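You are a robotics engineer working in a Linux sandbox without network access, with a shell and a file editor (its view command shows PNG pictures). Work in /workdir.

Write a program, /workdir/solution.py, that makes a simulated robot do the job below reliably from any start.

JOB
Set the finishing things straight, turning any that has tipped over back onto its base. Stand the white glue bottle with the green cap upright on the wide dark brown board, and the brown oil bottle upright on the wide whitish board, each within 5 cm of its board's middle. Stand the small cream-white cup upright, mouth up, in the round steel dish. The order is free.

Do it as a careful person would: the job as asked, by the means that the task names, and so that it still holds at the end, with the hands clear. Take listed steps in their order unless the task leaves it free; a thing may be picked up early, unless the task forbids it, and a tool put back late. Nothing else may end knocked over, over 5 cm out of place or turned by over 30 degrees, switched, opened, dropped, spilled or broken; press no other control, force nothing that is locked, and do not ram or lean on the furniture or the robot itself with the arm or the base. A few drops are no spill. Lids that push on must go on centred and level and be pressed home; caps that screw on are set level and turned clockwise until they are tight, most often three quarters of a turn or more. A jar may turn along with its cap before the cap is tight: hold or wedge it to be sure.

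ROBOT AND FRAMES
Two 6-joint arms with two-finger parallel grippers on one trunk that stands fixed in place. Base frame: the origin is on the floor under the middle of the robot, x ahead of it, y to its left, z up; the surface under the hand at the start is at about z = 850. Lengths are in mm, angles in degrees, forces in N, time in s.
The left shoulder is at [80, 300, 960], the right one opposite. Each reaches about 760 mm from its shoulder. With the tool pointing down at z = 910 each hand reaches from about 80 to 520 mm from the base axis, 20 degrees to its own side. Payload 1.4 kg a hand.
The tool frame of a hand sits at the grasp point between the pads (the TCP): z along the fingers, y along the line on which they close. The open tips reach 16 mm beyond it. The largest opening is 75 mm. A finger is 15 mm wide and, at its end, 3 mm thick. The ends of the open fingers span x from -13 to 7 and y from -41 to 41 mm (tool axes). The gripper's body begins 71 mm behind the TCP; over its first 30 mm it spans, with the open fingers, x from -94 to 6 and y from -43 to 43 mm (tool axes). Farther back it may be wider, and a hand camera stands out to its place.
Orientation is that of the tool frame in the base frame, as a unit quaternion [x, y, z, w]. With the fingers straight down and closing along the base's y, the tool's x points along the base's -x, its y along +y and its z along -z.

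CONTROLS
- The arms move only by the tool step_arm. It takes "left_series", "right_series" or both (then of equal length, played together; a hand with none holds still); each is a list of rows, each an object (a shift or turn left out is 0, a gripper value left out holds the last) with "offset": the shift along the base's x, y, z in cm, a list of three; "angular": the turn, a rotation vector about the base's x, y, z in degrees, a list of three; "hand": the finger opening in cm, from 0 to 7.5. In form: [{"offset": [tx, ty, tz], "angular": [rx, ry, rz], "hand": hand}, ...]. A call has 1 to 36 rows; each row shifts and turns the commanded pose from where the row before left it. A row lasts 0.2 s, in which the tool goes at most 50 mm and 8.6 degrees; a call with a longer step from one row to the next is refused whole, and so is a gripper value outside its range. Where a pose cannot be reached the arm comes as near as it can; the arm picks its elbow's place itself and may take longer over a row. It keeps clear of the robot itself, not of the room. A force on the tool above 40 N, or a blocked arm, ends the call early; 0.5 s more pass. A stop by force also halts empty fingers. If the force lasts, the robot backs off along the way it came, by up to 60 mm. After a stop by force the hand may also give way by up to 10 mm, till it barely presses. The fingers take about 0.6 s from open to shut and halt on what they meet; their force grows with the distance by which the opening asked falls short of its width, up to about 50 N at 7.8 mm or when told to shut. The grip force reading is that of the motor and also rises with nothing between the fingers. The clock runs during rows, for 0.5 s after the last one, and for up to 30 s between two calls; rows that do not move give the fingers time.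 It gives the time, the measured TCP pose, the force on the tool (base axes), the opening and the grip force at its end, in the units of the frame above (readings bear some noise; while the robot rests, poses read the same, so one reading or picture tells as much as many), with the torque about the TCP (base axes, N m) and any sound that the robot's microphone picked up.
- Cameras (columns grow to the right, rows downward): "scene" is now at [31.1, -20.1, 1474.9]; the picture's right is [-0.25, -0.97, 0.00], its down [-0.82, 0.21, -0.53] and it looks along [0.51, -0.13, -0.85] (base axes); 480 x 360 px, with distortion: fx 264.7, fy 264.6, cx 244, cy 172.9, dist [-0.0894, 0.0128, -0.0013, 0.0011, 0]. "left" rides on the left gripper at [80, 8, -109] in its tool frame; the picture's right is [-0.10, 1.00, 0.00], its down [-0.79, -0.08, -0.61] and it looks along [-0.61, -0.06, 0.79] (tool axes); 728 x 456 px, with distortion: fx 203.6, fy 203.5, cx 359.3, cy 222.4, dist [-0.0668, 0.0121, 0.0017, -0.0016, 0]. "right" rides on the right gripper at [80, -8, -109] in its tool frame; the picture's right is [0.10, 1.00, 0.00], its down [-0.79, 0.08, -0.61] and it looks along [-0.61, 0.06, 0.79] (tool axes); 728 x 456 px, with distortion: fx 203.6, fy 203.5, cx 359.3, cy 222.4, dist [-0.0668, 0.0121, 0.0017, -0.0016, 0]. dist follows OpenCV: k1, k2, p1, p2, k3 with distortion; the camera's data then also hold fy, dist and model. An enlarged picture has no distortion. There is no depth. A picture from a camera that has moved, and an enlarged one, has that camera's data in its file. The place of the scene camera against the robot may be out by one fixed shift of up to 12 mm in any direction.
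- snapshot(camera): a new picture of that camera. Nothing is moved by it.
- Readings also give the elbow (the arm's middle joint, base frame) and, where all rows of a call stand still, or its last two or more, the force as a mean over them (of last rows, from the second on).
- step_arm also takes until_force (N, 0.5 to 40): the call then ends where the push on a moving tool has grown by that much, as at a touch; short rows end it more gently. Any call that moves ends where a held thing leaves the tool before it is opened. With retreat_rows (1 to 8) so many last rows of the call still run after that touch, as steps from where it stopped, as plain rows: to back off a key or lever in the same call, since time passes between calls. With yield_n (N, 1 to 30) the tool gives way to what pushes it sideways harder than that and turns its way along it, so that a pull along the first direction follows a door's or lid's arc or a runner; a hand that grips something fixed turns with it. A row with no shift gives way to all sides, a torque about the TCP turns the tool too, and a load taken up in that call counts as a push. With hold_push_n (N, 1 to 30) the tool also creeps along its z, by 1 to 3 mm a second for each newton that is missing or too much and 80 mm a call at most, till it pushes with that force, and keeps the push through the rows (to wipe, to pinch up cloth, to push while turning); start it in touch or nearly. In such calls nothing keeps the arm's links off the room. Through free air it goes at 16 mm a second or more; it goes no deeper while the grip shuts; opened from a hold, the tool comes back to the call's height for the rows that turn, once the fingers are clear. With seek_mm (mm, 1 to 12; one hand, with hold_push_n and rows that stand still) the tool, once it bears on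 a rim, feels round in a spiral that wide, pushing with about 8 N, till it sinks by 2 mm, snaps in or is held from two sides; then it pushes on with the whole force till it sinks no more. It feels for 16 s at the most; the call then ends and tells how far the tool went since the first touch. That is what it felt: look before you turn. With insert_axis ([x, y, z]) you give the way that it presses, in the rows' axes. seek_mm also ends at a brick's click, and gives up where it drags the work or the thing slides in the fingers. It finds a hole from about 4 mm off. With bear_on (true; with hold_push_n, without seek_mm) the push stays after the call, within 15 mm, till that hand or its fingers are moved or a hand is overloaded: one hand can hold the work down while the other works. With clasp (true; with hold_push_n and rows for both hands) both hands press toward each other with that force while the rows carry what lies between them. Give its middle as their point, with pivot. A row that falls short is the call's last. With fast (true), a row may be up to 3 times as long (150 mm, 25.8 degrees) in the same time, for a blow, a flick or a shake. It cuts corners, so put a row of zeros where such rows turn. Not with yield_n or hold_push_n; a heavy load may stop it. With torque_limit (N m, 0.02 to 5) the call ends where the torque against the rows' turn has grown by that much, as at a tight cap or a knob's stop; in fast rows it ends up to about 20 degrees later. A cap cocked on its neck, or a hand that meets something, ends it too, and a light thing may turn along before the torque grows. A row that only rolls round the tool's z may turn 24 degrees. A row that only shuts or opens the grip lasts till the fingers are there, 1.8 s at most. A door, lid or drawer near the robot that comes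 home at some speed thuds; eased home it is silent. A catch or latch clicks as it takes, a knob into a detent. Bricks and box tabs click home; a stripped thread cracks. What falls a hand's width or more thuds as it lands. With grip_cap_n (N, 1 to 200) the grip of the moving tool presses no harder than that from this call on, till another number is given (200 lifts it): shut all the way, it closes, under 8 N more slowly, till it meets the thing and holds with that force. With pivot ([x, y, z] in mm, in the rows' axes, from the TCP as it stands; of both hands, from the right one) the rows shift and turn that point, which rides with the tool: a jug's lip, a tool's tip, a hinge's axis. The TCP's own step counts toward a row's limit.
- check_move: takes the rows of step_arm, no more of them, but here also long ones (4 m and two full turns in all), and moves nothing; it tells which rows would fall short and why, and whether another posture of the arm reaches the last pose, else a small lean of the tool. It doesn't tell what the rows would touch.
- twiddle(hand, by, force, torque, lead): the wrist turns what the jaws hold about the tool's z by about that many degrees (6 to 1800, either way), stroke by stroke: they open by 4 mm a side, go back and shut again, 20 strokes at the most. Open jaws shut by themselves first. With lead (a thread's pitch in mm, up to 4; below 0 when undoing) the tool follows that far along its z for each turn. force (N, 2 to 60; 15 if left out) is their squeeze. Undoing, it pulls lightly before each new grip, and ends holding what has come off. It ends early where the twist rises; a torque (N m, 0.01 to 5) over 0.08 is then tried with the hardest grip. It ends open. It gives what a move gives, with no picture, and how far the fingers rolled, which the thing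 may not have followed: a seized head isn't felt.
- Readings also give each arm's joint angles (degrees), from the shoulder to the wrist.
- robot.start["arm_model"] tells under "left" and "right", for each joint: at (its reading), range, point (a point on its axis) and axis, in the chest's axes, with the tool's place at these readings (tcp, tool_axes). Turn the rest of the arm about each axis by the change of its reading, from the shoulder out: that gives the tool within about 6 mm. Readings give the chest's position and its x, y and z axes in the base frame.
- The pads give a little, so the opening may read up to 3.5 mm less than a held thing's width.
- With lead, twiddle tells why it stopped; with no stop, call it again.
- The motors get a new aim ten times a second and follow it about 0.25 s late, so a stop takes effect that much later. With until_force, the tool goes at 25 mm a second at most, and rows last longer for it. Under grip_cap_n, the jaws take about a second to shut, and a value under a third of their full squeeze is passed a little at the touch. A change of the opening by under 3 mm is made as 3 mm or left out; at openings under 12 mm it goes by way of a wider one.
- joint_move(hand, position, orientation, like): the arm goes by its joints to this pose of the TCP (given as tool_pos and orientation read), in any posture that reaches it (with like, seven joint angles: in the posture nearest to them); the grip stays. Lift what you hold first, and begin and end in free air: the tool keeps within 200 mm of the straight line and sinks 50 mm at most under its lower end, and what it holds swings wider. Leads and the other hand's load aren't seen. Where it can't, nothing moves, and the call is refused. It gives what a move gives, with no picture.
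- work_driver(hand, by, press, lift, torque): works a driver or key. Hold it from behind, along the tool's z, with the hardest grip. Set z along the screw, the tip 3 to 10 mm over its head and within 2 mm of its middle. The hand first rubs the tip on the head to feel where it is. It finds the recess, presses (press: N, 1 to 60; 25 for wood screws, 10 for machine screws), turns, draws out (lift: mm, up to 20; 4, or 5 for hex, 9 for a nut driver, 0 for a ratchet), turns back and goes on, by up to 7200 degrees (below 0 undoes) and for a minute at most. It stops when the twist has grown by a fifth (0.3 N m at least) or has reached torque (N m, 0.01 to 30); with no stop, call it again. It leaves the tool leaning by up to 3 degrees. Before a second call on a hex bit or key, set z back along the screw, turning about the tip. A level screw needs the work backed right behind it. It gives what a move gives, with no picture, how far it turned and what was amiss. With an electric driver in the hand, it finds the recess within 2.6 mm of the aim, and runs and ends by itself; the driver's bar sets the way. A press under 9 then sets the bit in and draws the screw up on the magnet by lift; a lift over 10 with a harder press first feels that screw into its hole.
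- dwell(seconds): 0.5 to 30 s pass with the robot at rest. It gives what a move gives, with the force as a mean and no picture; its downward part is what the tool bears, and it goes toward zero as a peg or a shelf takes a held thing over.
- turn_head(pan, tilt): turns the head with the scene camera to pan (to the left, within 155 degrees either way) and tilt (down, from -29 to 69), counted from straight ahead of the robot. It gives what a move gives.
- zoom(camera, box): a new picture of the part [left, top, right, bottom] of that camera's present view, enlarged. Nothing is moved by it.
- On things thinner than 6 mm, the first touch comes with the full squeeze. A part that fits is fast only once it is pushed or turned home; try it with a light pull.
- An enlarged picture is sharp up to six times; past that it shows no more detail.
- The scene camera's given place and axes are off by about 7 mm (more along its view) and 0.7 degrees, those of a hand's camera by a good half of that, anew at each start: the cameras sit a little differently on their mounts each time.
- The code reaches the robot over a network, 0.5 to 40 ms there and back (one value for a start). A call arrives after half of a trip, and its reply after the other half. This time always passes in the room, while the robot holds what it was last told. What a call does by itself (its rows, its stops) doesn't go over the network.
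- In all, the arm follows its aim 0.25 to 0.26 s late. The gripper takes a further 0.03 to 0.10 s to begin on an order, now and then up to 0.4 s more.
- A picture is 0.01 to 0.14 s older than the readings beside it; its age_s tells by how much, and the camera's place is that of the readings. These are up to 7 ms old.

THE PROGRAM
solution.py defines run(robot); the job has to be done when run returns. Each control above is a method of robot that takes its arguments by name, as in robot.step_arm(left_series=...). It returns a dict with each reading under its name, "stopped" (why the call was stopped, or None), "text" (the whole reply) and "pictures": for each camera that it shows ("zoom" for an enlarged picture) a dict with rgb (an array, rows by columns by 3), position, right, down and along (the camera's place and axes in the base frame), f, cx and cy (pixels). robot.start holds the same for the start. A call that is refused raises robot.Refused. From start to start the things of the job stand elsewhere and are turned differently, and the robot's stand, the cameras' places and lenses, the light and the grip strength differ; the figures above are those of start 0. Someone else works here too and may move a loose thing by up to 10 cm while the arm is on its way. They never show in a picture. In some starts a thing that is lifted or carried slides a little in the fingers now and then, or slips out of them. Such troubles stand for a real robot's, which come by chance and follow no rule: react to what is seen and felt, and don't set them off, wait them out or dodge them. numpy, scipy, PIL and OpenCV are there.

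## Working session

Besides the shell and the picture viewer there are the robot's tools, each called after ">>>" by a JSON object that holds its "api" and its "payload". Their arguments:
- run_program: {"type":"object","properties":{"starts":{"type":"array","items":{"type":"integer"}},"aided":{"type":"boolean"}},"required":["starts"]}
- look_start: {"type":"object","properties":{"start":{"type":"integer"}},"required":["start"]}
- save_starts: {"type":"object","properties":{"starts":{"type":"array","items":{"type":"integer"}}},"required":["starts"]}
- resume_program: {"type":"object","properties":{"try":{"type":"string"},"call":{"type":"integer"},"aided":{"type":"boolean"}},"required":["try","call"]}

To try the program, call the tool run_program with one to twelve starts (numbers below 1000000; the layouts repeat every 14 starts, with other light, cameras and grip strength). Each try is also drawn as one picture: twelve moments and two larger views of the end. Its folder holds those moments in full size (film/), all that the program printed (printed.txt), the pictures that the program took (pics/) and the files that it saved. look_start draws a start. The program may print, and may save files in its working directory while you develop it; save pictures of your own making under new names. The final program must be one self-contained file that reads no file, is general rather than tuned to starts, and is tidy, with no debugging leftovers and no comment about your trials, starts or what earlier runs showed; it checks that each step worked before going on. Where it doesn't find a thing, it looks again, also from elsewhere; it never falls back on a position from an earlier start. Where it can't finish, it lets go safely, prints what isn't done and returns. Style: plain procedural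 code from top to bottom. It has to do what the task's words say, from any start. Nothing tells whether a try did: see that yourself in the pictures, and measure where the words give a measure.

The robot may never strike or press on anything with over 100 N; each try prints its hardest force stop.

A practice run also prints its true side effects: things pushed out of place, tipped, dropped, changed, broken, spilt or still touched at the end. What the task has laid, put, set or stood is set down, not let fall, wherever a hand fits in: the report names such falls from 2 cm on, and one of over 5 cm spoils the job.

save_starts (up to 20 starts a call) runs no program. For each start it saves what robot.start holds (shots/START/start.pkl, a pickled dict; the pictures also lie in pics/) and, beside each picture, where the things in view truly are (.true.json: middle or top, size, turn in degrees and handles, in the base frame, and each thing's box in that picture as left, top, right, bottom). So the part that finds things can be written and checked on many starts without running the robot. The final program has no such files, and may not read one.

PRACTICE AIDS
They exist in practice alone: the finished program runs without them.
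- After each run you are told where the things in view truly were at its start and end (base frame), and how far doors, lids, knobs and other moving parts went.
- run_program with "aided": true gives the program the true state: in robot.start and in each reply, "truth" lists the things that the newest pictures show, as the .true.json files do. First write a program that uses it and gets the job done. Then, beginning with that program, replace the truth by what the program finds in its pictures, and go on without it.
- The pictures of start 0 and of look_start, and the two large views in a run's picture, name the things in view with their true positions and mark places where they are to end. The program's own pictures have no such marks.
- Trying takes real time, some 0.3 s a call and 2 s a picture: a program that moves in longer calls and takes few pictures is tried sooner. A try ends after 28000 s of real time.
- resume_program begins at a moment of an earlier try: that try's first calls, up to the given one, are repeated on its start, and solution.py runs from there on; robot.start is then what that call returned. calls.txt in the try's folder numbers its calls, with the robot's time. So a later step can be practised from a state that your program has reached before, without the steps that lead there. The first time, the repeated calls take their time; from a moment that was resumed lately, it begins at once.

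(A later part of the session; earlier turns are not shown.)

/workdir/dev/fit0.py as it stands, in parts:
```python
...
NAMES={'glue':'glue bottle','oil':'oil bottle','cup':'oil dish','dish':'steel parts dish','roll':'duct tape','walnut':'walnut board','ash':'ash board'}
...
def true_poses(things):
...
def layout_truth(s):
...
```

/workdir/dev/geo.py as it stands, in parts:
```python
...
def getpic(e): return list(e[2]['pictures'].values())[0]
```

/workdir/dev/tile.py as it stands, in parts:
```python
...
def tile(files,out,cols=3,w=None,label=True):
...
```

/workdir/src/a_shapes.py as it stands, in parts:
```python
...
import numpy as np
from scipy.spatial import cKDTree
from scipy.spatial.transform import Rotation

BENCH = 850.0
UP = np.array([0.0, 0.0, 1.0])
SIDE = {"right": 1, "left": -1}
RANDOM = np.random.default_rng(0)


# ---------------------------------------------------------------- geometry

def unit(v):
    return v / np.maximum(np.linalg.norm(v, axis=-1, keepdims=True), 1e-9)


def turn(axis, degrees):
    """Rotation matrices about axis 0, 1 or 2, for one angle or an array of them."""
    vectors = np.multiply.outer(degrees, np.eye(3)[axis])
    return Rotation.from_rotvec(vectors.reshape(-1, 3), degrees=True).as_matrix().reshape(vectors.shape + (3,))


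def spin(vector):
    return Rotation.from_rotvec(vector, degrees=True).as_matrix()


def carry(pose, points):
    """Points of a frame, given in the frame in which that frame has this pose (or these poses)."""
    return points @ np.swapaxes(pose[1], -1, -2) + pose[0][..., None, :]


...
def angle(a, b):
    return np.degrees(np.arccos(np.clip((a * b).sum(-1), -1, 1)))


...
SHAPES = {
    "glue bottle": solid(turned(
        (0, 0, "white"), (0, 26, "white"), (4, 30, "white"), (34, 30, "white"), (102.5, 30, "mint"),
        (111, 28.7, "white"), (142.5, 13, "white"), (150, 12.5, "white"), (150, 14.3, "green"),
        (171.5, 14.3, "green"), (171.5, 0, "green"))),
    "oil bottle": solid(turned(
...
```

View /workdir/start0/pics/000_scene.png

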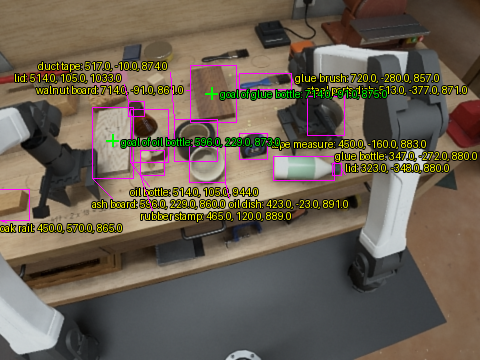

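```bash
cd /workdir && cat dev/exp1.py dev/exp2.py dev/tile.py dev/t8.py; ls shots/0 shots/0/pics; python -c "
import json
for t in json.load(open('shots/0/pics/000_scene.true.json'))['things']: print({k:v for k,v in t.items() if k!='box'})
"
```

```text
import pickle,cv2
def proj(p,P):
    d=np.array(P)-p['position']; z=d@p['along']
    return p['cx']+p['f']*(d@p['right'])/z, p['cy']+p['f']*(d@p['down'])/z
def run(robot):
    log=[]; S={'r':robot.start}; cmd={h:joints(robot.start,h) for h in SIDE}
    T={t['name']:t for t in robot.start['truth']}
    def go(h,p,R,tag=''):
        q=ik(h,np.array(p,float),R)
        if not ((q>LO)&(q<HI)).all(): print('bad',tag,np.degrees(q)); return
        rows=rows_joint(h,cmd[h],q); cmd[h]=q
        for i in range(0,len(rows),36): r=robot.step_arm(**{h+'_series':rows[i:i+36]})
        S['r']=r; pp,RR=pose(r,h)
        print(tag,h,len(rows),'err',(pp-p).round(1),Rot.from_matrix(RR@R.T).as_rotvec(degrees=True).round(1),'dq',np.degrees(joints(r,h)-q).round(1),'F',r[h+'_wrist_force'],r['stopped'], 'short' if 'reach' in r['text'] else '')
    def snap(c,tag):
        r=robot.snapshot(camera=c); log.append((tag,{k:v for k,v in S['r'].items() if k!='pictures'},r)); return r['pictures'][c]
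    def zoom(box,tag):
        r=robot.zoom(camera='scene',box=box); log.append((tag,{k:v for k,v in S['r'].items() if k!='pictures'},r))
    for h in SIDE:
        p,R=pose(S['r'],h); go(h,p+[0,0,100],R,'up')
        go(h,[280,-490*SIDE[h],1010],tool(-40*SIDE[h],70),'park')
    r=robot.turn_head(pan=0,tilt=48); S['r']=r
    p=snap('scene','scene')
    T.update({t['name']:t for t in log[-1][2]['truth']})
    for n in ['glue bottle','oil bottle','oil dish','steel parts dish','ash board','walnut board']:
        u,v=proj(p,T[n]['centre']); zoom([u-50,v-40,u+50,v+40],n)
    zoom([70,80,410,280],'wide')
    for i in range(4):
        r=robot.step_arm(right_series=[{}]); print('still',r['right_tool_pos'],r['time_s'])
    for i in range(8):
        r=robot.step_arm(right_series=[{'offset':[0,0,.2]}]); print('up2',r['right_tool_pos'],r['right_wrist_force'])
    for i in range(8):
        r=robot.step_arm(right_series=[{'offset':[0,0,-.2]}]); print('dn2',r['right_tool_pos'],r['right_wrist_force'])
    for i in range(8):
        r=robot.step_arm(right_series=[{'offset':[0,.2,0]}]); print('y2',r['right_tool_pos'],r['right_wrist_force'])
    for i in range(8):
        r=robot.step_arm(right_series=[{'offset':[0,-.2,0]}]); print('y-2',r['right_tool_pos'],r['right_wrist_force'])
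    g=np.array(T['glue bottle']['centre']);c=np.array(T['oil dish']['centre']);o=np.array(T['oil bottle']['centre']);w=np.array(T['walnut board']['centre']);d=np.array(T['steel parts dish']['centre'])
    for tag,p,R in [('g1',g+[0,-20,100],tool(90,75)),('g2',g+[0,-20,60],tool(90,75)),('g3',g+[0,0,100],tool(0,80)),('d1',d+[-60,0,120],tool(0,55)),('w1',[620,-80,1020],tool(20,20)),
                    ('c1',c+[-60,-60,110],tool(35,60)),('c2',c+[-60,-60,80],tool(0,50)),('c3',c+[-40,-80,100],tool(40,70,40)),('c4',c+[-40,-80,100],tool(40,70,-40)),('park',[280,-490,1010],tool(-40,70))]:
        go('right',p,R,tag); snap('right',tag); zoom([70,80,410,280],tag+'_wide')
    for tag,p,R in [('o0',o+[-150,90,100],tool(-20,45)),('o1',o+[-110,40,70],tool(-20,30)),('o2',o+[-70,25,50],tool(-20,30)),('o3',o+[-150,90,100],tool(-20,45)),('a1',[520,300,1020],tool(0,30)),('a2',[400,300,980],tool(0,80))]:
        go('left',p,R,tag); snap('left',tag); zoom([70,80,410,280],tag+'_wide')
    for op in [5,2,0]:
        S['r']=robot.step_arm(left_series=[{'hand':op}]); print(S['r']['left_opening'],S['r']['left_grasp_force'],S['r']['time_s']); snap('left','op%d'%op)
    pickle.dump(log,open('log.pkl','wb'))
import pickle,cv2
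def project(c,X):
    d=(X-c['position'])@np.array([c['right'],c['down'],c['along']]).T
    z=np.maximum(d[...,2],1e-3);x=d[...,0]/z;y=d[...,1]/z
    k1,k2,p1,p2,_=c['dist'];r=x*x+y*y;g=1+k1*r+k2*r*r
    return np.stack([c['cx']+c['f']*x*g,c['cy']+c['f']*y*g],-1)
def run(robot):
    log=[]; S={'r':robot.start}; cmd={h:joints(robot.start,h) for h in SIDE}
    def go(h,p,R,tag=''):
        q=ik(h,np.array(p,float),R)
        rows=rows_joint(h,cmd[h],q); cmd[h]=q
        S['r']=robot.step_arm(**{h+'_series':rows})
    def snap(c,tag):
        r=robot.snapshot(camera=c); log.append((tag,{k:v for k,v in S['r'].items() if k!='pictures'},r)); return r['pictures'][c]
    def zoom(c,X,tag):
        uv=project(c,np.array(X,float));a=np.maximum(uv.min(0),0);b=np.minimum(uv.max(0),[480,360])
        r=robot.zoom(camera='scene',box=[*map(float,a),*map(float,b)]); log.append((tag,{k:v for k,v in S['r'].items() if k!='pictures'},r))
    for h in SIDE:
        p,R=pose(S['r'],h); go(h,p+[0,0,100],R,'up')
        go(h,[240,-500*SIDE[h],1010],tool(-48*SIDE[h],70),'park')
    area=lambda y0,y1:[[x,y,z] for x in(330,800) for y in (y0,y1) for z in (850,930)]
    for pan,tilt in[(-22,56),(22,56),(0,34),(0,50)]:
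        S['r']=robot.turn_head(pan=pan,tilt=tilt)
        c=snap('scene',f'scene{pan}_{tilt}')
        zoom(c,area(-400,30),f'R{pan}_{tilt}');zoom(c,area(-30,400),f'L{pan}_{tilt}')
    zoom(c,area(-480,480),'wide')
    pickle.dump(log,open('log.pkl','wb'))
import sys,cv2,numpy as np
def tile(files,out,cols=3,w=None,label=True):
    ims=[cv2.imread(f) if isinstance(f,str) else f for f in files]
    if w: ims=[cv2.resize(i,(w,int(i.shape[0]*w/i.shape[1])),interpolation=cv2.INTER_AREA if w<i.shape[1] else cv2.INTER_CUBIC) for i in ims]
    H=max(i.shape[0] for i in ims);W=max(i.shape[1] for i in ims)
    o=np.zeros((H*((len(ims)+cols-1)//cols),W*cols,3),np.uint8)
    for k,i in enumerate(ims):
        i=i.copy()
        if label and isinstance(files[k],str): cv2.putText(i,files[k].split('/')[-1][:-4],(3,14),0,.5,(0,255,255),1)
        o[k//cols*H:k//cols*H+i.shape[0],k%cols*W:k%cols*W+i.shape[1]]=i
    cv2.imwrite(out,o)
if __name__=='__main__':
    tile(sys.argv[4:],sys.argv[1],int(sys.argv[2]),int(sys.argv[3]) or None)
import sys,os;sys.path.insert(0,'dev');sys.path.insert(0,'src')
from fit0 import *
import a_shapes as A
NAMES.update({'measure':'tape measure','stamp':'rubber stamp'})
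KEY={'glue':'glue bottle','oil':'oil bottle','cup':'cup','dish':'steel dish','roll':'tape roll','walnut':'dark board','ash':'pale board','measure':'tape measure','stamp':'stamp'}
M={k:dict(zip('XTABF',A.SHAPES[n]['edges']),tri=A.SHAPES[n]['triangles'],mid=A.SHAPES[n]['middle']) for k,n in KEY.items()}
pics=[]
for f in glob.glob('runs/00[34]*/log.pkl'):
    s=int(f.split('start')[1].split('/')[0]);L=pickle.load(open(f,'rb'))
    pics+=[(s,getpic(e)) for e in L if e[0]=='wide']
for s in [1,2,4,5,6,8,9,10,12,17,18,19]:
    pics.append((s,pickle.load(open(f'shots/{s}/start.pkl','rb'))['pictures']['scene']))
st={};ims=[]
for s,c in pics:
    prep(c);TP=true_poses(layout_truth(s));items=[(M[k],*TP[k]) for k in ('roll','walnut','cup','oil','measure')]
    r=max((refine(c,items,np.array([550,0,850.]),[15,15,15,.7,.7,.7],scales=(3,2,1.5,1,1,1),d=[dx,dy,0,0,0,0]) for dx in(-12,0,12,24) for dy in (-12,0,12)),key=lambda r:r[1])
    d=r[0];Q=Rot.from_rotvec(d[3:],degrees=True).as_matrix()
    g=np.array([[x,y,850.] for x in range(400,800,10) for y in range(-400,400,10)])
    F=c['feat']/[1,3,3];F=F.astype(np.float32);bench=np.median(sample(F,project(c,g)[None])[0],0);print(s,d.round(1),round(r[1],2),bench.round(2))
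    for k,n in KEY.items():
        if 'dist' in c and k in('glue','dish','ash') and s not in(6,9,10,12): continue
        m=A.SHAPES[n];p,R=TP[k];p=shift(p,d,np.array([550,0,850.]));R=Q@R;eye=(c['position']-p)@R
        X=m['skin'][:800];v=((unit(eye-X)*m['normals'][:800]).sum(1)>.3)&~hidden(X,eye,m['triangles'])
        col=sample(F,project(c,X@R.T+p)[None])[0]-bench
        for pa in set(m['paints'][:800][v]): st.setdefault((k,str(pa)),[]).append(col[v&(m['paints'][:800]==pa)])
    st.setdefault(('bench',''),[]).append(sample(F,project(c,g)[None])[0]-bench)
np.set_printoptions(suppress=True,linewidth=200)
for k,v in st.items():
    a=np.vstack(v);q=np.percentile(a,[16,50,84],axis=0);print(k,q[1].round(2),((q[2]-q[0])/2).round(3),'between',np.std([np.median(x,0) for x in v],0).round(3))
shots/0:
pics
start.pkl

shots/0/pics:
000_left.json
000_left.png
000_left.true.json
000_right.json
000_right.png
000_right.true.json
000_scene.json
000_scene.png
000_scene.true.json
{'name': 'glue bottle', 'centre': [347.0, -272.0, 880.0], 'size': [60.0, 60.0, 168.0], 'yaw': -17.0, 'tilt': 90, 'foot_top_z': [847.0, 913.0]}
{'name': 'walnut board', 'centre': [714.0, -91.0, 861.0], 'size': [240.0, 110.0, 22.0], 'yaw': 179.0, 'tilt': 0, 'foot_top_z': [850.0, 872.0]}
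{'name': 'oil bottle', 'centre': [514.0, 105.0, 944.0], 'size': [64.0, 64.0, 188.0], 'yaw': -90.0, 'tilt': 0, 'foot_top_z': [850.0, 1038.0]}
{'name': 'ash board', 'centre': [596.0, 229.0, 860.0], 'size': [240.0, 110.0, 20.0], 'yaw': -5.0, 'tilt': 0, 'foot_top_z': [850.0, 870.0]}
{'name': 'oil dish', 'centre': [423.0, -23.0, 891.0], 'size': [90.0, 88.0, 46.0], 'yaw': -85.0, 'tilt': 46, 'foot_top_z': [838.0, 944.0]}
{'name': 'lid', 'centre': [323.0, -348.0, 880.0], 'size': [30.0, 30.0, 16.0], 'yaw': -17.0, 'tilt': 90, 'foot_top_z': [864.0, 896.0]}
{'name': 'steel parts dish', 'centre': [513.0, -377.0, 871.0], 'size': [150.0, 146.0, 42.0], 'yaw': 128.0, 'tilt': 0, 'foot_top_z': [850.0, 892.0]}
{'name': 'tape measure', 'centre': [450.0, -160.0, 883.0], 'size': [72.0, 32.0, 67.0], 'yaw': -90.0, 'tilt': 1, 'foot_top_z': [850.0, 917.0]}
{'name': 'rubber stamp', 'centre': [465.0, 120.0, 889.0], 'size': [62.0, 28.0, 78.0], 'yaw': -96.0, 'tilt': 0, 'foot_top_z': [850.0, 928.0], 'handles': [[465.0, 120.0, 910.0]]}
{'name': 'lid', 'centre': [514.0, 105.0, 1033.0], 'size': [32.0, 32.0, 16.0], 'yaw': -90.0, 'tilt': 0, 'foot_top_z': [1025.0, 1041.0]}
{'name': 'oak rail', 'centre': [450.0, 570.0, 865.0], 'size': [200.0, 50.0, 30.0], 'yaw': -90.0, 'tilt': 0, 'foot_top_z': [850.0, 880.0]}
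{'name': 'wood shaving', 'centre': [590.0, -500.0, 852.0], 'size': [29.0, 23.0, 5.0], 'yaw': -128.0, 'tilt': 0, 'foot_top_z': [850.0, 855.0]}
{'name': 'duct tape', 'centre': [517.0, -10.0, 874.0], 'size': [115.0, 115.0, 48.0], 'yaw': -90.0, 'tilt': 0, 'foot_top_z': [850.0, 898.0]}
{'name': 'right dowel', 'centre': [670.0, 460.0, 898.0], 'moves': 'slides', 'axis': [0.0, 0.0, -1.0], 'now': 0.0, 'shut_open': [0.0, 14.0]}
{'name': 'glue brush', 'centre': [720.0, -280.0, 857.0], 'size': [176.0, 41.0, 13.0], 'yaw': -90.0, 'tilt': 0, 'foot_top_z': [850.0, 863.0], 'handles': [[720.0, -229.0, 856.0]]}
{'name': 'wood shaving', 'centre': [600.0, -570.0, 853.0], 'size': [23.0, 20.0, 7.0], 'yaw': 8.0, 'tilt': 0, 'foot_top_z': [850.0, 857.0]}
```

```bash
cd /workdir && rm -f dev/t.png && python - <<'E'
import sys;sys.path.insert(0,'dev')
from geo import *
from tile import tile
import glob
ims=[]
for f in sorted(glob.glob('runs/00[34]*/log.pkl'))[:6]:
    L=pickle.load(open(f,'rb'))
    ims+=[getpic(e)['rgb'][:,:,::-1].copy() for e in L if e[0]=='wide']
print([i.shape for i in ims])
tile(ims,'dev/t.png',2,720)
E
```

```text
[(358, 480, 3), (358, 480, 3), (358, 480, 3), (358, 480, 3), (358, 480, 3), (358, 480, 3)]
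```

View /workdir/dev/t.png

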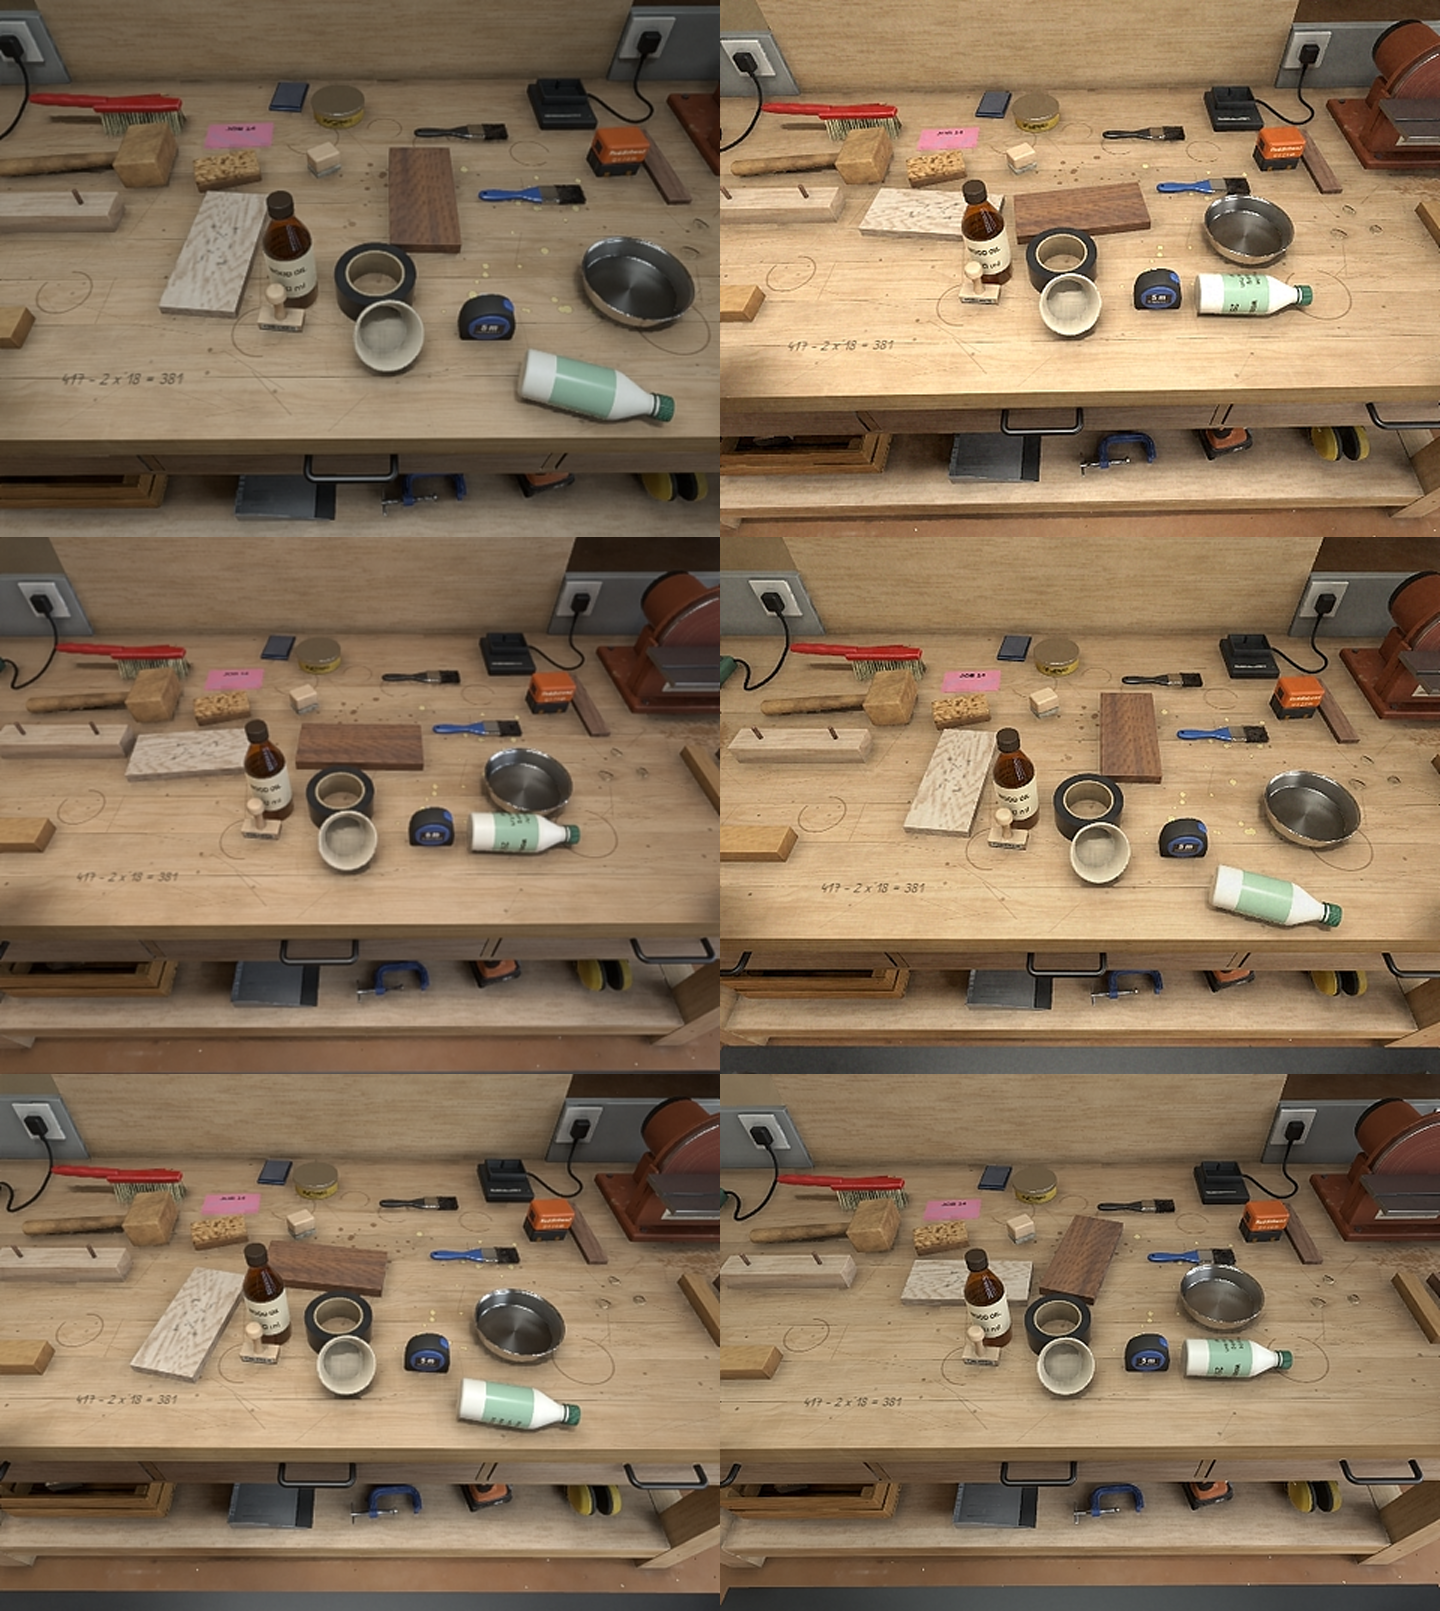

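```bash
cd /workdir && cat > src/b_seeing.py <<'E'


# ---------------------------------------------------------------- pictures

# Log brightness, log red/green and log green/blue against the bench top, and their spreads.
PAINTS = {
    "green": ((-0.24, -0.22, -0.06), (0.25, 0.14, 0.06)),
    "white": ((0.29, -0.13, -0.14), (0.18, 0.035, 0.045)),
    "mint": ((0.21, -0.25, -0.07), (0.18, 0.055, 0.04)),
    "amber": ((-0.80, 0.16, 0.10), (0.37, 0.12, 0.13)),
    "cocoa": ((-0.78, 0.04, 0.00), (0.20, 0.04, 0.045)),
    "paper": ((0.12, -0.06, -0.03), (0.18, 0.03, 0.03)),
    "cream": ((0.10, -0.07, -0.06), (0.19, 0.025, 0.03)),
    "wood": ((-0.25, 0.01, 0.02), (0.20, 0.035, 0.035)),
    "steel": ((-0.61, -0.08, -0.10), (0.28, 0.05, 0.05)),
    "black": ((-0.80, -0.08, -0.11), (0.30, 0.045, 0.055)),
    "blue": ((-0.60, -0.10, -0.22), (0.25, 0.09, 0.16)),
    "walnut": ((-0.32, 0.11, 0.02), (0.15, 0.03, 0.035)),
    "ash": ((0.15, -0.06, -0.08), (0.11, 0.02, 0.02)),
    "print": ((-0.13, -0.02, -0.03), (0.20, 0.025, 0.025)),
    "beech": ((0.16, -0.01, -0.01), (0.16, 0.035, 0.03)),
}


def lattice(xs, ys):
    return np.array([[x, y, BENCH] for x in xs for y in ys], float)


def project(picture, points):
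    local = (points - picture["position"]) @ np.transpose([picture["right"], picture["down"], picture["along"]])
    depth = np.maximum(local[..., 2], 1)
    x, y = local[..., 0] / depth, local[..., 1] / depth
    if "dist" in picture:
        k1, k2, p1, p2, _ = picture["dist"]
        r2 = x * x + y * y
        gain = 1 + k1 * r2 + k2 * r2 * r2
        x, y = x * gain + 2 * p1 * x * y + p2 * (r2 + 2 * x * x), y * gain + 2 * p2 * x * y + p1 * (r2 + 2 * y * y)
    pixels = [picture["cx"] + picture["f"] * x, picture["cy"] + picture.get("fy", picture["f"]) * y]
    return np.clip(np.stack(pixels, -1), -5000, 5000)


def sample(image, pixels):
    """The image's values at a list or table of pixels; zero outside it."""
    table = np.atleast_2d(pixels[..., 0], pixels[..., 1])
    values = cv2.remap(image, table[0].astype(np.float32), table[1].astype(np.float32), cv2.INTER_LINEAR)
    return values.reshape(pixels.shape[:-1] + image.shape[2:])


def ground_range(picture, points):
    return np.linalg.norm((points - picture["position"])[..., :2], axis=-1)


def cover(picture, points, distance):
    """Note that whatever lies farther off than this is hidden within the outline of these points."""
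    patch = np.zeros(picture["clear"].shape, np.uint8)
    cv2.fillConvexPoly(patch, cv2.convexHull(project(picture, points).astype(np.int32)), 1)
    patch = cv2.dilate(patch, np.ones((5, 5), np.uint8)) > 0
    picture["clear"][patch] = np.minimum(picture["clear"][patch], distance)


def cover_thing(picture, name, pose):
    if name not in ("dark board", "pale board", "steel dish"):
        points = carry(pose, SHAPES[name]["edges"][0])
        cover(picture, points, np.percentile(ground_range(picture, points), 10))


def in_view(picture, points, pixels):
    return ground_range(picture, points) < sample(picture["clear"], pixels)


def prepare(picture):
    """Add log colours to a picture, and a map of how far each pixel has a clear view."""
    logs = np.log(cv2.GaussianBlur(picture["rgb"].astype(np.float32), (0, 0), 0.8) + 25)
    picture["tones"] = np.dstack([logs[..., 1], logs[..., 0] - logs[..., 1], logs[..., 1] - logs[..., 2]])
    picture["clear"] = np.pad(np.full(np.subtract(logs.shape[:2], 8), 2000, np.float32), 4)
    return picture


def weigh_paints(picture):
    """Add a map for each paint: from 1 where a pixel speaks for that paint to -1 where against it."""
    bench = lattice(range(380, 800, 8), range(-500, 500, 8))
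    pixels = project(picture, bench)
    tones = picture["tones"] - np.median(sample(picture["tones"], pixels)[in_view(picture, bench, pixels)], 0)
    size = np.array([0.1, 0.02, 0.02])
    bins = tuple(np.clip(np.round(tones / size) + 24, 0, 47).astype(int).transpose(2, 0, 1))
    counts = np.zeros((48, 48, 48))
    np.add.at(counts, bins, picture["clear"] > 0)
    common = (gaussian_filter(counts, 1) / counts.sum() / size.prod() + 0.5)[bins]
    picture["votes"] = {}
    for paint, (mean, spread) in PAINTS.items():
        density = 0.075 / np.prod(spread) * (1 + (((tones - mean) / spread) ** 2).sum(-1) / 4) ** -3.5
        picture["votes"][paint] = ((density - common) / (density + common)).astype(np.float32)


def likeness(picture, name, poses):
    """For each pose, how well the colours there suit the thing and differ from those round it."""
    shape = SHAPES[name]
    skin, normals, paints = (shape[key][:160] for key in ("skin", "normals", "paints"))
    points = carry(poses, skin)
    weights = np.maximum((unit(picture["position"] - points) * (normals @ np.swapaxes(poses[1], -1, -2))).sum(-1), 0)
    pixels = project(picture, points)
    around = project(picture, carry(poses, skin + 0.35 * (skin - shape["middle"])))
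    seen = weights * in_view(picture, points, pixels)
    score = 0
    for paint in set(paints):
        votes, own = picture["votes"][paint], paints == paint
        score += ((sample(votes, pixels[:, own]) - 0.5 * sample(votes, around[:, own])) * seen[:, own]).sum(1)
    return score / (0.5 * seen.sum(1) + 0.5 * weights.sum(1))


def outline(picture, shape, pose):
    """Points and directions of the edges that a shape in this pose shows to the camera."""
    points, directions, one_side, other_side, marked = shape["edges"]
    eye = (picture["position"] - pose[0]) @ pose[1]
    rays = points - eye
    one, other = (rays * one_side).sum(1) < 0, (rays * other_side).sum(1) < 0
    shown = np.flatnonzero((one != other) | (one & marked))
    a, b, c = (shape["triangles"] - eye).transpose(1, 0, 2)
    normals = np.cross(b - a, c - a)
    depths = (normals * a).sum(1)
    a, b, c, normals, depths = (v[depths < -1e-6] for v in (a, b, c, normals, depths))
    rays = rays[shown] - 3 * unit(rays[shown])
    behind = (rays @ np.cross(a, b).T < 0) & (rays @ np.cross(b, c).T < 0) & (rays @ np.cross(c, a).T < 0)
    shown = shown[~(behind & (rays @ normals.T < depths)).any(1)]
    return carry(pose, points[shown]), directions[shown] @ pose[1].T


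def nearby_edges(picture, points, directions, blur):
    """For each outline point: the way across the outline, the pixels to the picture's edge, and its weight."""
    pixels = project(picture, points)
    along = unit(project(picture, points + 0.1 * directions) - pixels)
    across = along[:, ::-1] * [-1, 1]
    steps = np.arange(-np.ceil(3 * blur) - 1, np.ceil(3 * blur) + 1.1, 0.5)
    probes = pixels[:, None] + steps[:, None] * across[:, None]
    tones = (sample(picture["tones"], probes + along[:, None]) + sample(picture["tones"], probes - along[:, None])) / 2
    change = np.linalg.norm((tones[:, 4:] - tones[:, :-4]) * [1, 3, 3], axis=2)
    peaks = (change[:, 1:-1] >= change[:, 2:]) & (change[:, 1:-1] > change[:, :-2])
    change, steps = change[:, 1:-1], steps[3:-3]
    weights = peaks * change ** 2 / (change ** 2 + 0.15 ** 2) * np.exp(-steps ** 2 / (2 * blur ** 2))
    weights *= in_view(picture, points[:, None], probes[:, 3:-3])
    return across, (weights * steps).sum(1) / (weights.sum(1) + 1e-9), weights.max(1)


def fit(picture, shape, guess, shifts, turns, blurs):
    """Draw a shape's outline onto the picture's edges; gives the pose and how much of the outline they bear out.

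    The pose is free to shift by about shifts (mm) and to turn by about turns (degrees) along the base's axes.
    """
    middle = carry(guess, shape["middle"][None])[0]
    stiffness = 1 / np.square(np.concatenate([np.ones(3) * shifts, np.ones(3) * turns]))
    change, pose = np.zeros(6), guess
    for blur in blurs:
        points, directions = outline(picture, shape, pose)
        pixels = project(picture, points)
        seen = in_view(picture, points, pixels)
        if seen.sum() < 8:
            return guess, 0.0
        across, gaps, weights = nearby_edges(picture, points[seen], directions[seen], blur)
        arms = np.radians(points[seen] - middle - change[:3])
        moves = list(np.eye(3)) + [np.cross(axis, arms) for axis in np.eye(3)]
        slopes = np.array([((project(picture, points[seen] + move) - pixels[seen]) * across).sum(1) for move in moves])
        pull = slopes * weights / (4 * blur ** 2)
        change += np.linalg.solve(pull @ slopes.T + np.diag(stiffness), pull @ gaps - stiffness * change)
        rotation = spin(change[3:])
        pose = middle + change[:3] + rotation @ (guess[0] - middle), rotation @ guess[1]
    return pose, weights.sum() / max(seen.sum(), 0.5 * len(seen))


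# ---------------------------------------------------------------- finding things

def middle_of(name, pose):
    return pose[0] + pose[1] @ SHAPES[name]["middle"]


def attitudes(name):
    """The ways in which a thing may rest."""
    upright = [np.eye(3)]
    if name in ("glue bottle", "oil bottle"):
        return upright + list(turn(2, np.arange(0, 360, 15)) @ turn(1, 90))
    if name == "cup":
        leaning = [turn(2, np.arange(0, 360, 30)) @ turn(1, tilt) for tilt in (25, 48, 79)]
        return upright + list(np.concatenate(leaning)) + [turn(1, 180)]
    if name in ("steel dish", "tape roll"):
        return upright
    return list(turn(2, np.arange(0, 180, 12)))


def floor_under(things, points):
    """The height of the bench, board or dish under each point."""
    heights = np.full(points.shape[:-1], BENCH)
    for name, (half_length, half_width, top) in SUPPORTS.items():
        if name in things:
            local = np.abs((points - things[name][0]) @ things[name][1])
            heights[(local[..., 0] < half_length) & (local[..., 1] < half_width)] = BENCH + top
    return heights


def rested(things, name, middles, rotation):
    """Poses of a thing that rests so turned with its middle over each of these points."""
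    shape = SHAPES[name]
    places = middles - rotation @ shape["middle"]
    places[:, 2] = floor_under(things if name in JOBS else {}, middles) - (shape["triangles"] @ rotation[2]).min()
    return places, np.broadcast_to(rotation, (len(places), 3, 3))


def settle_fit(picture, things, name, pose, blurs):
    """Fit a thing that rests on something; gives its pose and a score from its edges and colours."""
    tilt = angle(pose[1][:, 2], UP)
    lean = 12 if name == "cup" and 10 < tilt < 170 else 0.5
    places, _ = rested(things, name, middle_of(name, pose)[None], pose[1])
    pose, edges = fit(picture, SHAPES[name], (places[0], pose[1]), (20, 20, 0.5), (lean, lean, 15), blurs)
    return pose, edges


def search(picture, things, name, spots):
    """The best fit of a thing anywhere over these spots, with its score."""
    main = max(set(SHAPES[name]["paints"]), key=list(SHAPES[name]["paints"]).count)
    guesses = []
    for rotation in attitudes(name):
        poses = rested(things, name, spots, rotation)
        scores = likeness(picture, name, poses)
        guesses += [(scores[i], poses[0][i], rotation) for i in np.argsort(-scores)[:40]]
    tried = []
    for _, place, rotation in sorted(guesses, key=lambda guess: -guess[0]):
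        alike = [np.linalg.norm(middle_of(name, pose) - middle_of(name, (place, rotation))) < 25
                 and np.abs(pose[1] - rotation).max() < 0.35 for pose in tried]
        if not any(alike) and len(tried) < 12:
            tried.append((place, rotation))
    results = []
    for guess in tried:
        pose, edges = settle_fit(picture, things, name, guess, (4, 3, 2, 1.5, 1, 1))
        colours = likeness(picture, name, (pose[0][None], pose[1][None]))[0]
        results.append((edges + colours, edges, colours, pose))
    return sorted(results, key=lambda result: -result[0])
E
python - <<'E'
import re
p='/workdir/src/a_shapes.py';s=open(p).read()
s=s.replace("from scipy.spatial import cKDTree\n","from scipy.ndimage import gaussian_filter\nfrom scipy.spatial import cKDTree\n")
s=s.replace('RANDOM = np.random.default_rng(0)\n','''RANDOM = np.random.default_rng(0)
JOBS = {"oil bottle": "pale board", "glue bottle": "dark board", "cup": "steel dish"}
SUPPORTS = {"dark board": (120, 55, 22), "pale board": (120, 55, 20), "steel dish": (55, 55, 14)}  # half sizes, top
''')
open(p,'w').write(s)
E
cat > dev/lib.py <<'E'
import sys,glob,pickle,json,time,os
sys.path.insert(0,'/workdir/dev')
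for _f in sorted(glob.glob('/workdir/src/[a-y]_*.py')): exec(compile(open(_f).read(),_f,'exec'))
import fit0
from tile import tile
fit0.NAMES.update({'measure':'tape measure','stamp':'rubber stamp'})
KEY={'glue':'glue bottle','oil':'oil bottle','cup':'cup','dish':'steel dish','roll':'tape roll','walnut':'dark board','ash':'pale board','measure':'tape measure','stamp':'stamp'}
def truth_of(s): return {KEY[k]:v for k,v in fit0.true_poses(fit0.layout_truth(s)).items()}
def truth_from(things): return {KEY[k]:v for k,v in fit0.true_poses(things).items()}
def getpic(e): return dict(list(e[2]['pictures'].values())[0])
np.set_printoptions(suppress=True,linewidth=200,precision=1)
def overlay(c,items,scale=2,crop=None,extra=None):
    im=cv2.resize(c['rgb'][:,:,::-1].copy(),None,fx=scale,fy=scale,interpolation=cv2.INTER_CUBIC);allp=[]
    for sh,pose in items:
        X,_=outline(c,SHAPES[sh] if isinstance(sh,str) else sh,pose);uv=project(c,X)
        ok=in_view(c,X,uv) if 'clear' in c else np.ones(len(X),bool)
        for p,o in zip((uv+.5)*scale-.5,ok): cv2.circle(im,(int(round(p[0])),int(round(p[1]))),1,(0,0,255) if o else (255,128,0),-1)
        allp.append(uv*scale)
    if extra is not None:
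        for p in (project(c,extra)+.5)*scale-.5: cv2.circle(im,(int(round(p[0])),int(round(p[1]))),2,(0,255,0),-1)
    if crop is not None:
        if np.isscalar(crop):
            P=np.vstack(allp);a=np.maximum(P.min(0)-crop,0).astype(int);b=(P.max(0)+crop).astype(int)
        else: a,b=np.array(crop).reshape(2,2)*scale
        im=im[a[1]:b[1],a[0]:b[0]]
    return im
E
cat > dev/p1.py <<'E'
from lib import *
pics=[]
for f in sorted(glob.glob('runs/00[34]*/log.pkl')):
    s=int(f.split('start')[1].split('/')[0]);L=pickle.load(open(f,'rb'))
    pics+=[(s,getpic(e)) for e in L if e[0]=='wide']
spots=lattice(range(300,850,14),range(-550,551,14))
for s,c in pics[int(sys.argv[1])::2]:
    prepare(c);weigh_paints(c);T=truth_of(s);things={}
    for n in ['oil bottle','glue bottle','cup','steel dish','dark board','pale board','tape roll','tape measure','stamp']:
        t=time.time();r=search(c,things,n,spots);pose=r[0][3];things[n]=pose;cover_thing(c,n,pose)
        far=[x for x in r if np.linalg.norm(middle_of(n,x[3])-middle_of(n,pose))>40]
        print(s,n.ljust(12),'%.2f e%.2f c%.2f'%r[0][:3],'next %.2f'%(far[0][0] if far else -1),(middle_of(n,pose)-middle_of(n,T[n])).round(0),'%.0f'%angle(pose[1][:,2],T[n][1][:,2]),'%.1fs'%(time.time()-t))
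E
export OMP_NUM_THREADS=1 OPENBLAS_NUM_THREADS=1; (python dev/p1.py 0 > dev/o1 2>&1 & python dev/p1.py 1 > dev/o2 2>&1; wait); cat dev/o1 dev/o2
```

```text
0 oil bottle   1.20 e0.64 c0.56 next 0.47 [23.  7.  0.] 0 2.2s
0 glue bottle  1.60 e0.70 c0.90 next 0.34 [16. -8.  0.] 0 2.1s
0 cup          1.30 e0.60 c0.70 next -1.00 [ 6. -6. -5.] 35 3.0s
0 steel dish   0.88 e0.49 c0.39 next 0.27 [ 31. -19. -11.] 0 0.1s
0 dark board   1.28 e0.53 c0.75 next 1.02 [29.  2.  0.] 1 1.2s
0 pale board   1.35 e0.57 c0.79 next 0.79 [20. 11.  0.] 0 1.2s
0 tape roll    1.20 e0.69 c0.51 next 0.44 [22.  3.  0.] 0 0.1s
0 tape measure 0.61 e0.26 c0.35 next 0.48 [  55. -260.    0.] 0 1.2s
0 stamp        0.38 e0.18 c0.21 next 0.34 [367. -43.  -0.] 0 1.2s
7 oil bottle   1.09 e0.66 c0.43 next 0.55 [10. 14. -0.] 0 2.1s
7 glue bottle  1.46 e0.61 c0.85 next -1.00 [8. 6. 1.] 1 2.0s
7 cup          1.27 e0.48 c0.78 next -1.00 [-4.  9. -1.] 136 3.0s
7 steel dish   1.03 e0.59 c0.44 next 0.60 [ 21.  -0. -11.] 0 0.1s
7 dark board   1.41 e0.70 c0.71 next 1.00 [12. 12.  0.] 0 1.2s
7 pale board   1.30 e0.69 c0.62 next 0.84 [10. 20.  0.] 0 1.2s
7 tape roll    1.17 e0.71 c0.46 next 0.52 [10. 12.  0.] 0 0.1s
7 tape measure 0.72 e0.29 c0.43 next 0.55 [  73. -205.    0.] 0 1.2s
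7 stamp        0.42 e0.07 c0.35 next 0.42 [-150. -275.   -0.] 0 1.2s
15 oil bottle   1.10 e0.62 c0.48 next 0.52 [18.  5.  0.] 0 1.9s
15 glue bottle  1.69 e0.75 c0.93 next 0.54 [ 6. -9.  0.] 1 2.0s
15 cup          1.25 e0.57 c0.67 next -1.00 [ 2. -2. -5.] 20 2.9s
15 steel dish   0.95 e0.58 c0.37 next 0.40 [ 20. -16. -11.] 0 0.1s
15 dark board   1.36 e0.66 c0.70 next 0.85 [20. -2.  0.] 0 1.2s
15 pale board   1.27 e0.55 c0.72 next 0.90 [12. 11.  0.] 0 1.3s
15 tape roll    1.20 e0.71 c0.49 next 0.54 [14.  1.  0.] 0 0.2s
15 tape measure 0.65 e0.37 c0.28 next 0.60 [  75. -210.    1.] 0 1.3s
15 stamp        0.71 e0.48 c0.23 next 0.40 [13.  6.  0.] 0 1.3s
20 oil bottle   0.95 e0.62 c0.33 next 0.42 [ 6.  7. -0.] 0 2.2s
20 glue bottle  1.41 e0.69 c0.73 next 0.75 [ 0. 11.  1.] 1 2.2s
20 cup          1.14 e0.47 c0.67 next 1.06 [-7.  4.  1.] 96 3.1s
20 steel dish   1.00 e0.75 c0.25 next 0.47 [ 12.   4. -11.] 0 0.1s
20 dark board   1.44 e0.79 c0.65 next 1.11 [ 4.  9. -0.] 0 1.3s
20 pale board   1.43 e0.77 c0.66 next 0.99 [9. 9. 0.] 0 1.3s
20 tape roll    1.24 e0.76 c0.47 next 0.51 [ 4.  8. -0.] 0 0.1s
20 tape measure 0.60 e0.29 c0.31 next 0.59 [ 199. -143.    1.] 0 1.3s
20 stamp        0.49 e0.22 c0.28 next 0.38 [-13.  42.  -0.] 0 1.3s
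3 oil bottle   1.10 e0.66 c0.43 next 0.69 [11.  8. -0.] 0 2.3s
3 glue bottle  1.54 e0.76 c0.79 next 0.46 [18.  3.  1.] 1 2.1s
3 cup          1.29 e0.51 c0.78 next 1.01 [ 1.  3. -1.] 130 3.1s
3 steel dish   1.01 e0.66 c0.34 next 0.50 [ 32.  -2. -11.] 0 0.1s
3 dark board   1.46 e0.73 c0.73 next 0.96 [16.  9.  0.] 0 1.2s
3 pale board   1.39 e0.74 c0.65 next 1.05 [10. 10.  0.] 0 1.2s
3 tape roll    1.29 e0.79 c0.49 next 0.49 [13.  7. -0.] 0 0.1s
3 tape measure 0.78 e0.47 c0.31 next 0.72 [ 235. -147.    0.] 0 1.2s
3 stamp        0.49 e0.19 c0.30 next 0.46 [-119. -170.    0.] 0 1.2s
14 oil bottle   1.18 e0.70 c0.48 next 0.61 [18.  1.  0.] 0 2.1s
14 glue bottle  1.61 e0.71 c0.89 next 0.39 [10. -7. -0.] 0 2.0s
14 cup          1.32 e0.53 c0.79 next 0.90 [ 2. -6. -1.] 138 3.0s
14 steel dish   1.08 e0.62 c0.46 next 0.51 [ 23. -18. -11.] 1 0.1s
14 dark board   1.47 e0.70 c0.77 next 0.78 [18. -3.  0.] 0 1.2s
14 pale board   1.49 e0.69 c0.80 next -1.00 [18.  4.  0.] 1 1.2s
14 tape roll    1.37 e0.77 c0.60 next 0.54 [16. -1.  0.] 0 0.1s
14 tape measure 0.67 e0.32 c0.35 next 0.62 [  66. -268.    1.] 0 1.2s
14 stamp        0.45 e0.10 c0.34 next 0.42 [-125. -253.    0.] 0 1.2s
16 oil bottle   1.18 e0.70 c0.48 next 0.62 [ 8.  3. -0.] 0 1.9s
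16 glue bottle  1.62 e0.78 c0.84 next -1.00 [10. -2.  1.] 1 2.0s
16 cup          1.40 e0.63 c0.77 next -1.00 [ 3. -2. -5.] 22 3.0s
16 steel dish   0.85 e0.57 c0.28 next 0.59 [ 23.  -7. -11.] 0 0.1s
16 dark board   1.20 e0.57 c0.63 next 0.78 [10.  1.  0.] 0 1.3s
16 pale board   1.34 e0.71 c0.63 next 0.62 [9. 3. 0.] 0 1.3s
16 tape roll    1.29 e0.74 c0.55 next 0.36 [10.  2.  0.] 0 0.2s
16 tape measure 0.84 e0.39 c0.45 next 0.63 [ 219. -164.    1.] 0 1.3s
16 stamp        0.42 e0.09 c0.33 next 0.32 [-136. -244.    0.] 0 1.3s
24 oil bottle   1.17 e0.68 c0.50 next 0.49 [11.  5.  0.] 0 2.2s
24 glue bottle  1.56 e0.74 c0.82 next -1.00 [ 9. -5.  1.] 1 2.1s
24 cup          1.28 e0.55 c0.72 next -1.00 [ 1. -2. -5.] 22 3.1s
24 steel dish   0.99 e0.57 c0.42 next 0.41 [ 21. -13. -11.] 0 0.1s
24 dark board   1.38 e0.62 c0.76 next 1.03 [15.  2.  0.] 0 1.3s
24 pale board   1.29 e0.58 c0.71 next 0.90 [ 6. 10.  0.] 0 1.3s
24 tape roll    1.31 e0.75 c0.57 next 0.54 [9. 3. 0.] 0 0.1s
24 tape measure 0.67 e0.32 c0.36 next 0.59 [ 120. -230.    1.] 0 1.3s
24 stamp        0.71 e0.48 c0.23 next 0.52 [9. 5. 0.] 0 1.3s
```

```bash
cd /workdir && rm -f dev/t.png && cat > dev/p2.py <<'E'
from lib import *
ims=[]
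for s in (3,14,16):
    L=pickle.load(open(glob.glob(f'runs/00[34]_start{s}/log.pkl')[0],'rb'));T=truth_of(s)
    for n,tags in (('tape measure',['R0_50','wide']),('stamp',['oil bottle','L0_50']),('cup',['oil dish','R0_50'])):
        c=[getpic(e) for t in tags for e in L if e[0]==t][0];prepare(c)
        off=np.array({3:[13,7,0],14:[16,-1,0],16:[10,2,0]}[s])
        pose,sc=fit(c,SHAPES[n],(T[n][0]+off,T[n][1]),(5,5,1),(3,3,3),(3,2,1.5,1,1))
        print(s,n,round(sc,2),c['f'],pose[0]-T[n][0]-off)
        k=max(1,int(round(2600/c['f'])))
        a=overlay(c,[(n,pose)],k,crop=25);a=cv2.resize(a,(280,280))
        b=overlay(c,[],k);uv=project(c,outline(c,SHAPES[n],pose)[0])*k;lo=np.maximum(uv.min(0)-25,0).astype(int);hi=(uv.max(0)+25).astype(int)
        ims+=[a,cv2.resize(b[lo[1]:hi[1],lo[0]:hi[0]],(280,280))]
tile(ims,'dev/t.png',6)
E
python dev/p2.py
```

```text
3 tape measure 0.68 326.9 [ 5. -3.  0.]
3 stamp 0.39 1084.4 [-0.8 -0.5  0. ]
3 cup 0.47 1091.0 [-0.6 -0.6  0.4]
14 tape measure 0.52 658.0 [-1.1 -4.2 -0.1]
14 stamp 0.44 655.9 [-1.   2.6  0.1]
14 cup 0.56 658.0 [-1.5  1.2  0.2]
16 tape measure 0.52 657.8 [ 1.2 -3.3 -0.1]
16 stamp 0.47 655.8 [-2.8 -0.3 -0.1]
16 cup 0.53 657.8 [-3.  -1.4  0. ]
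```

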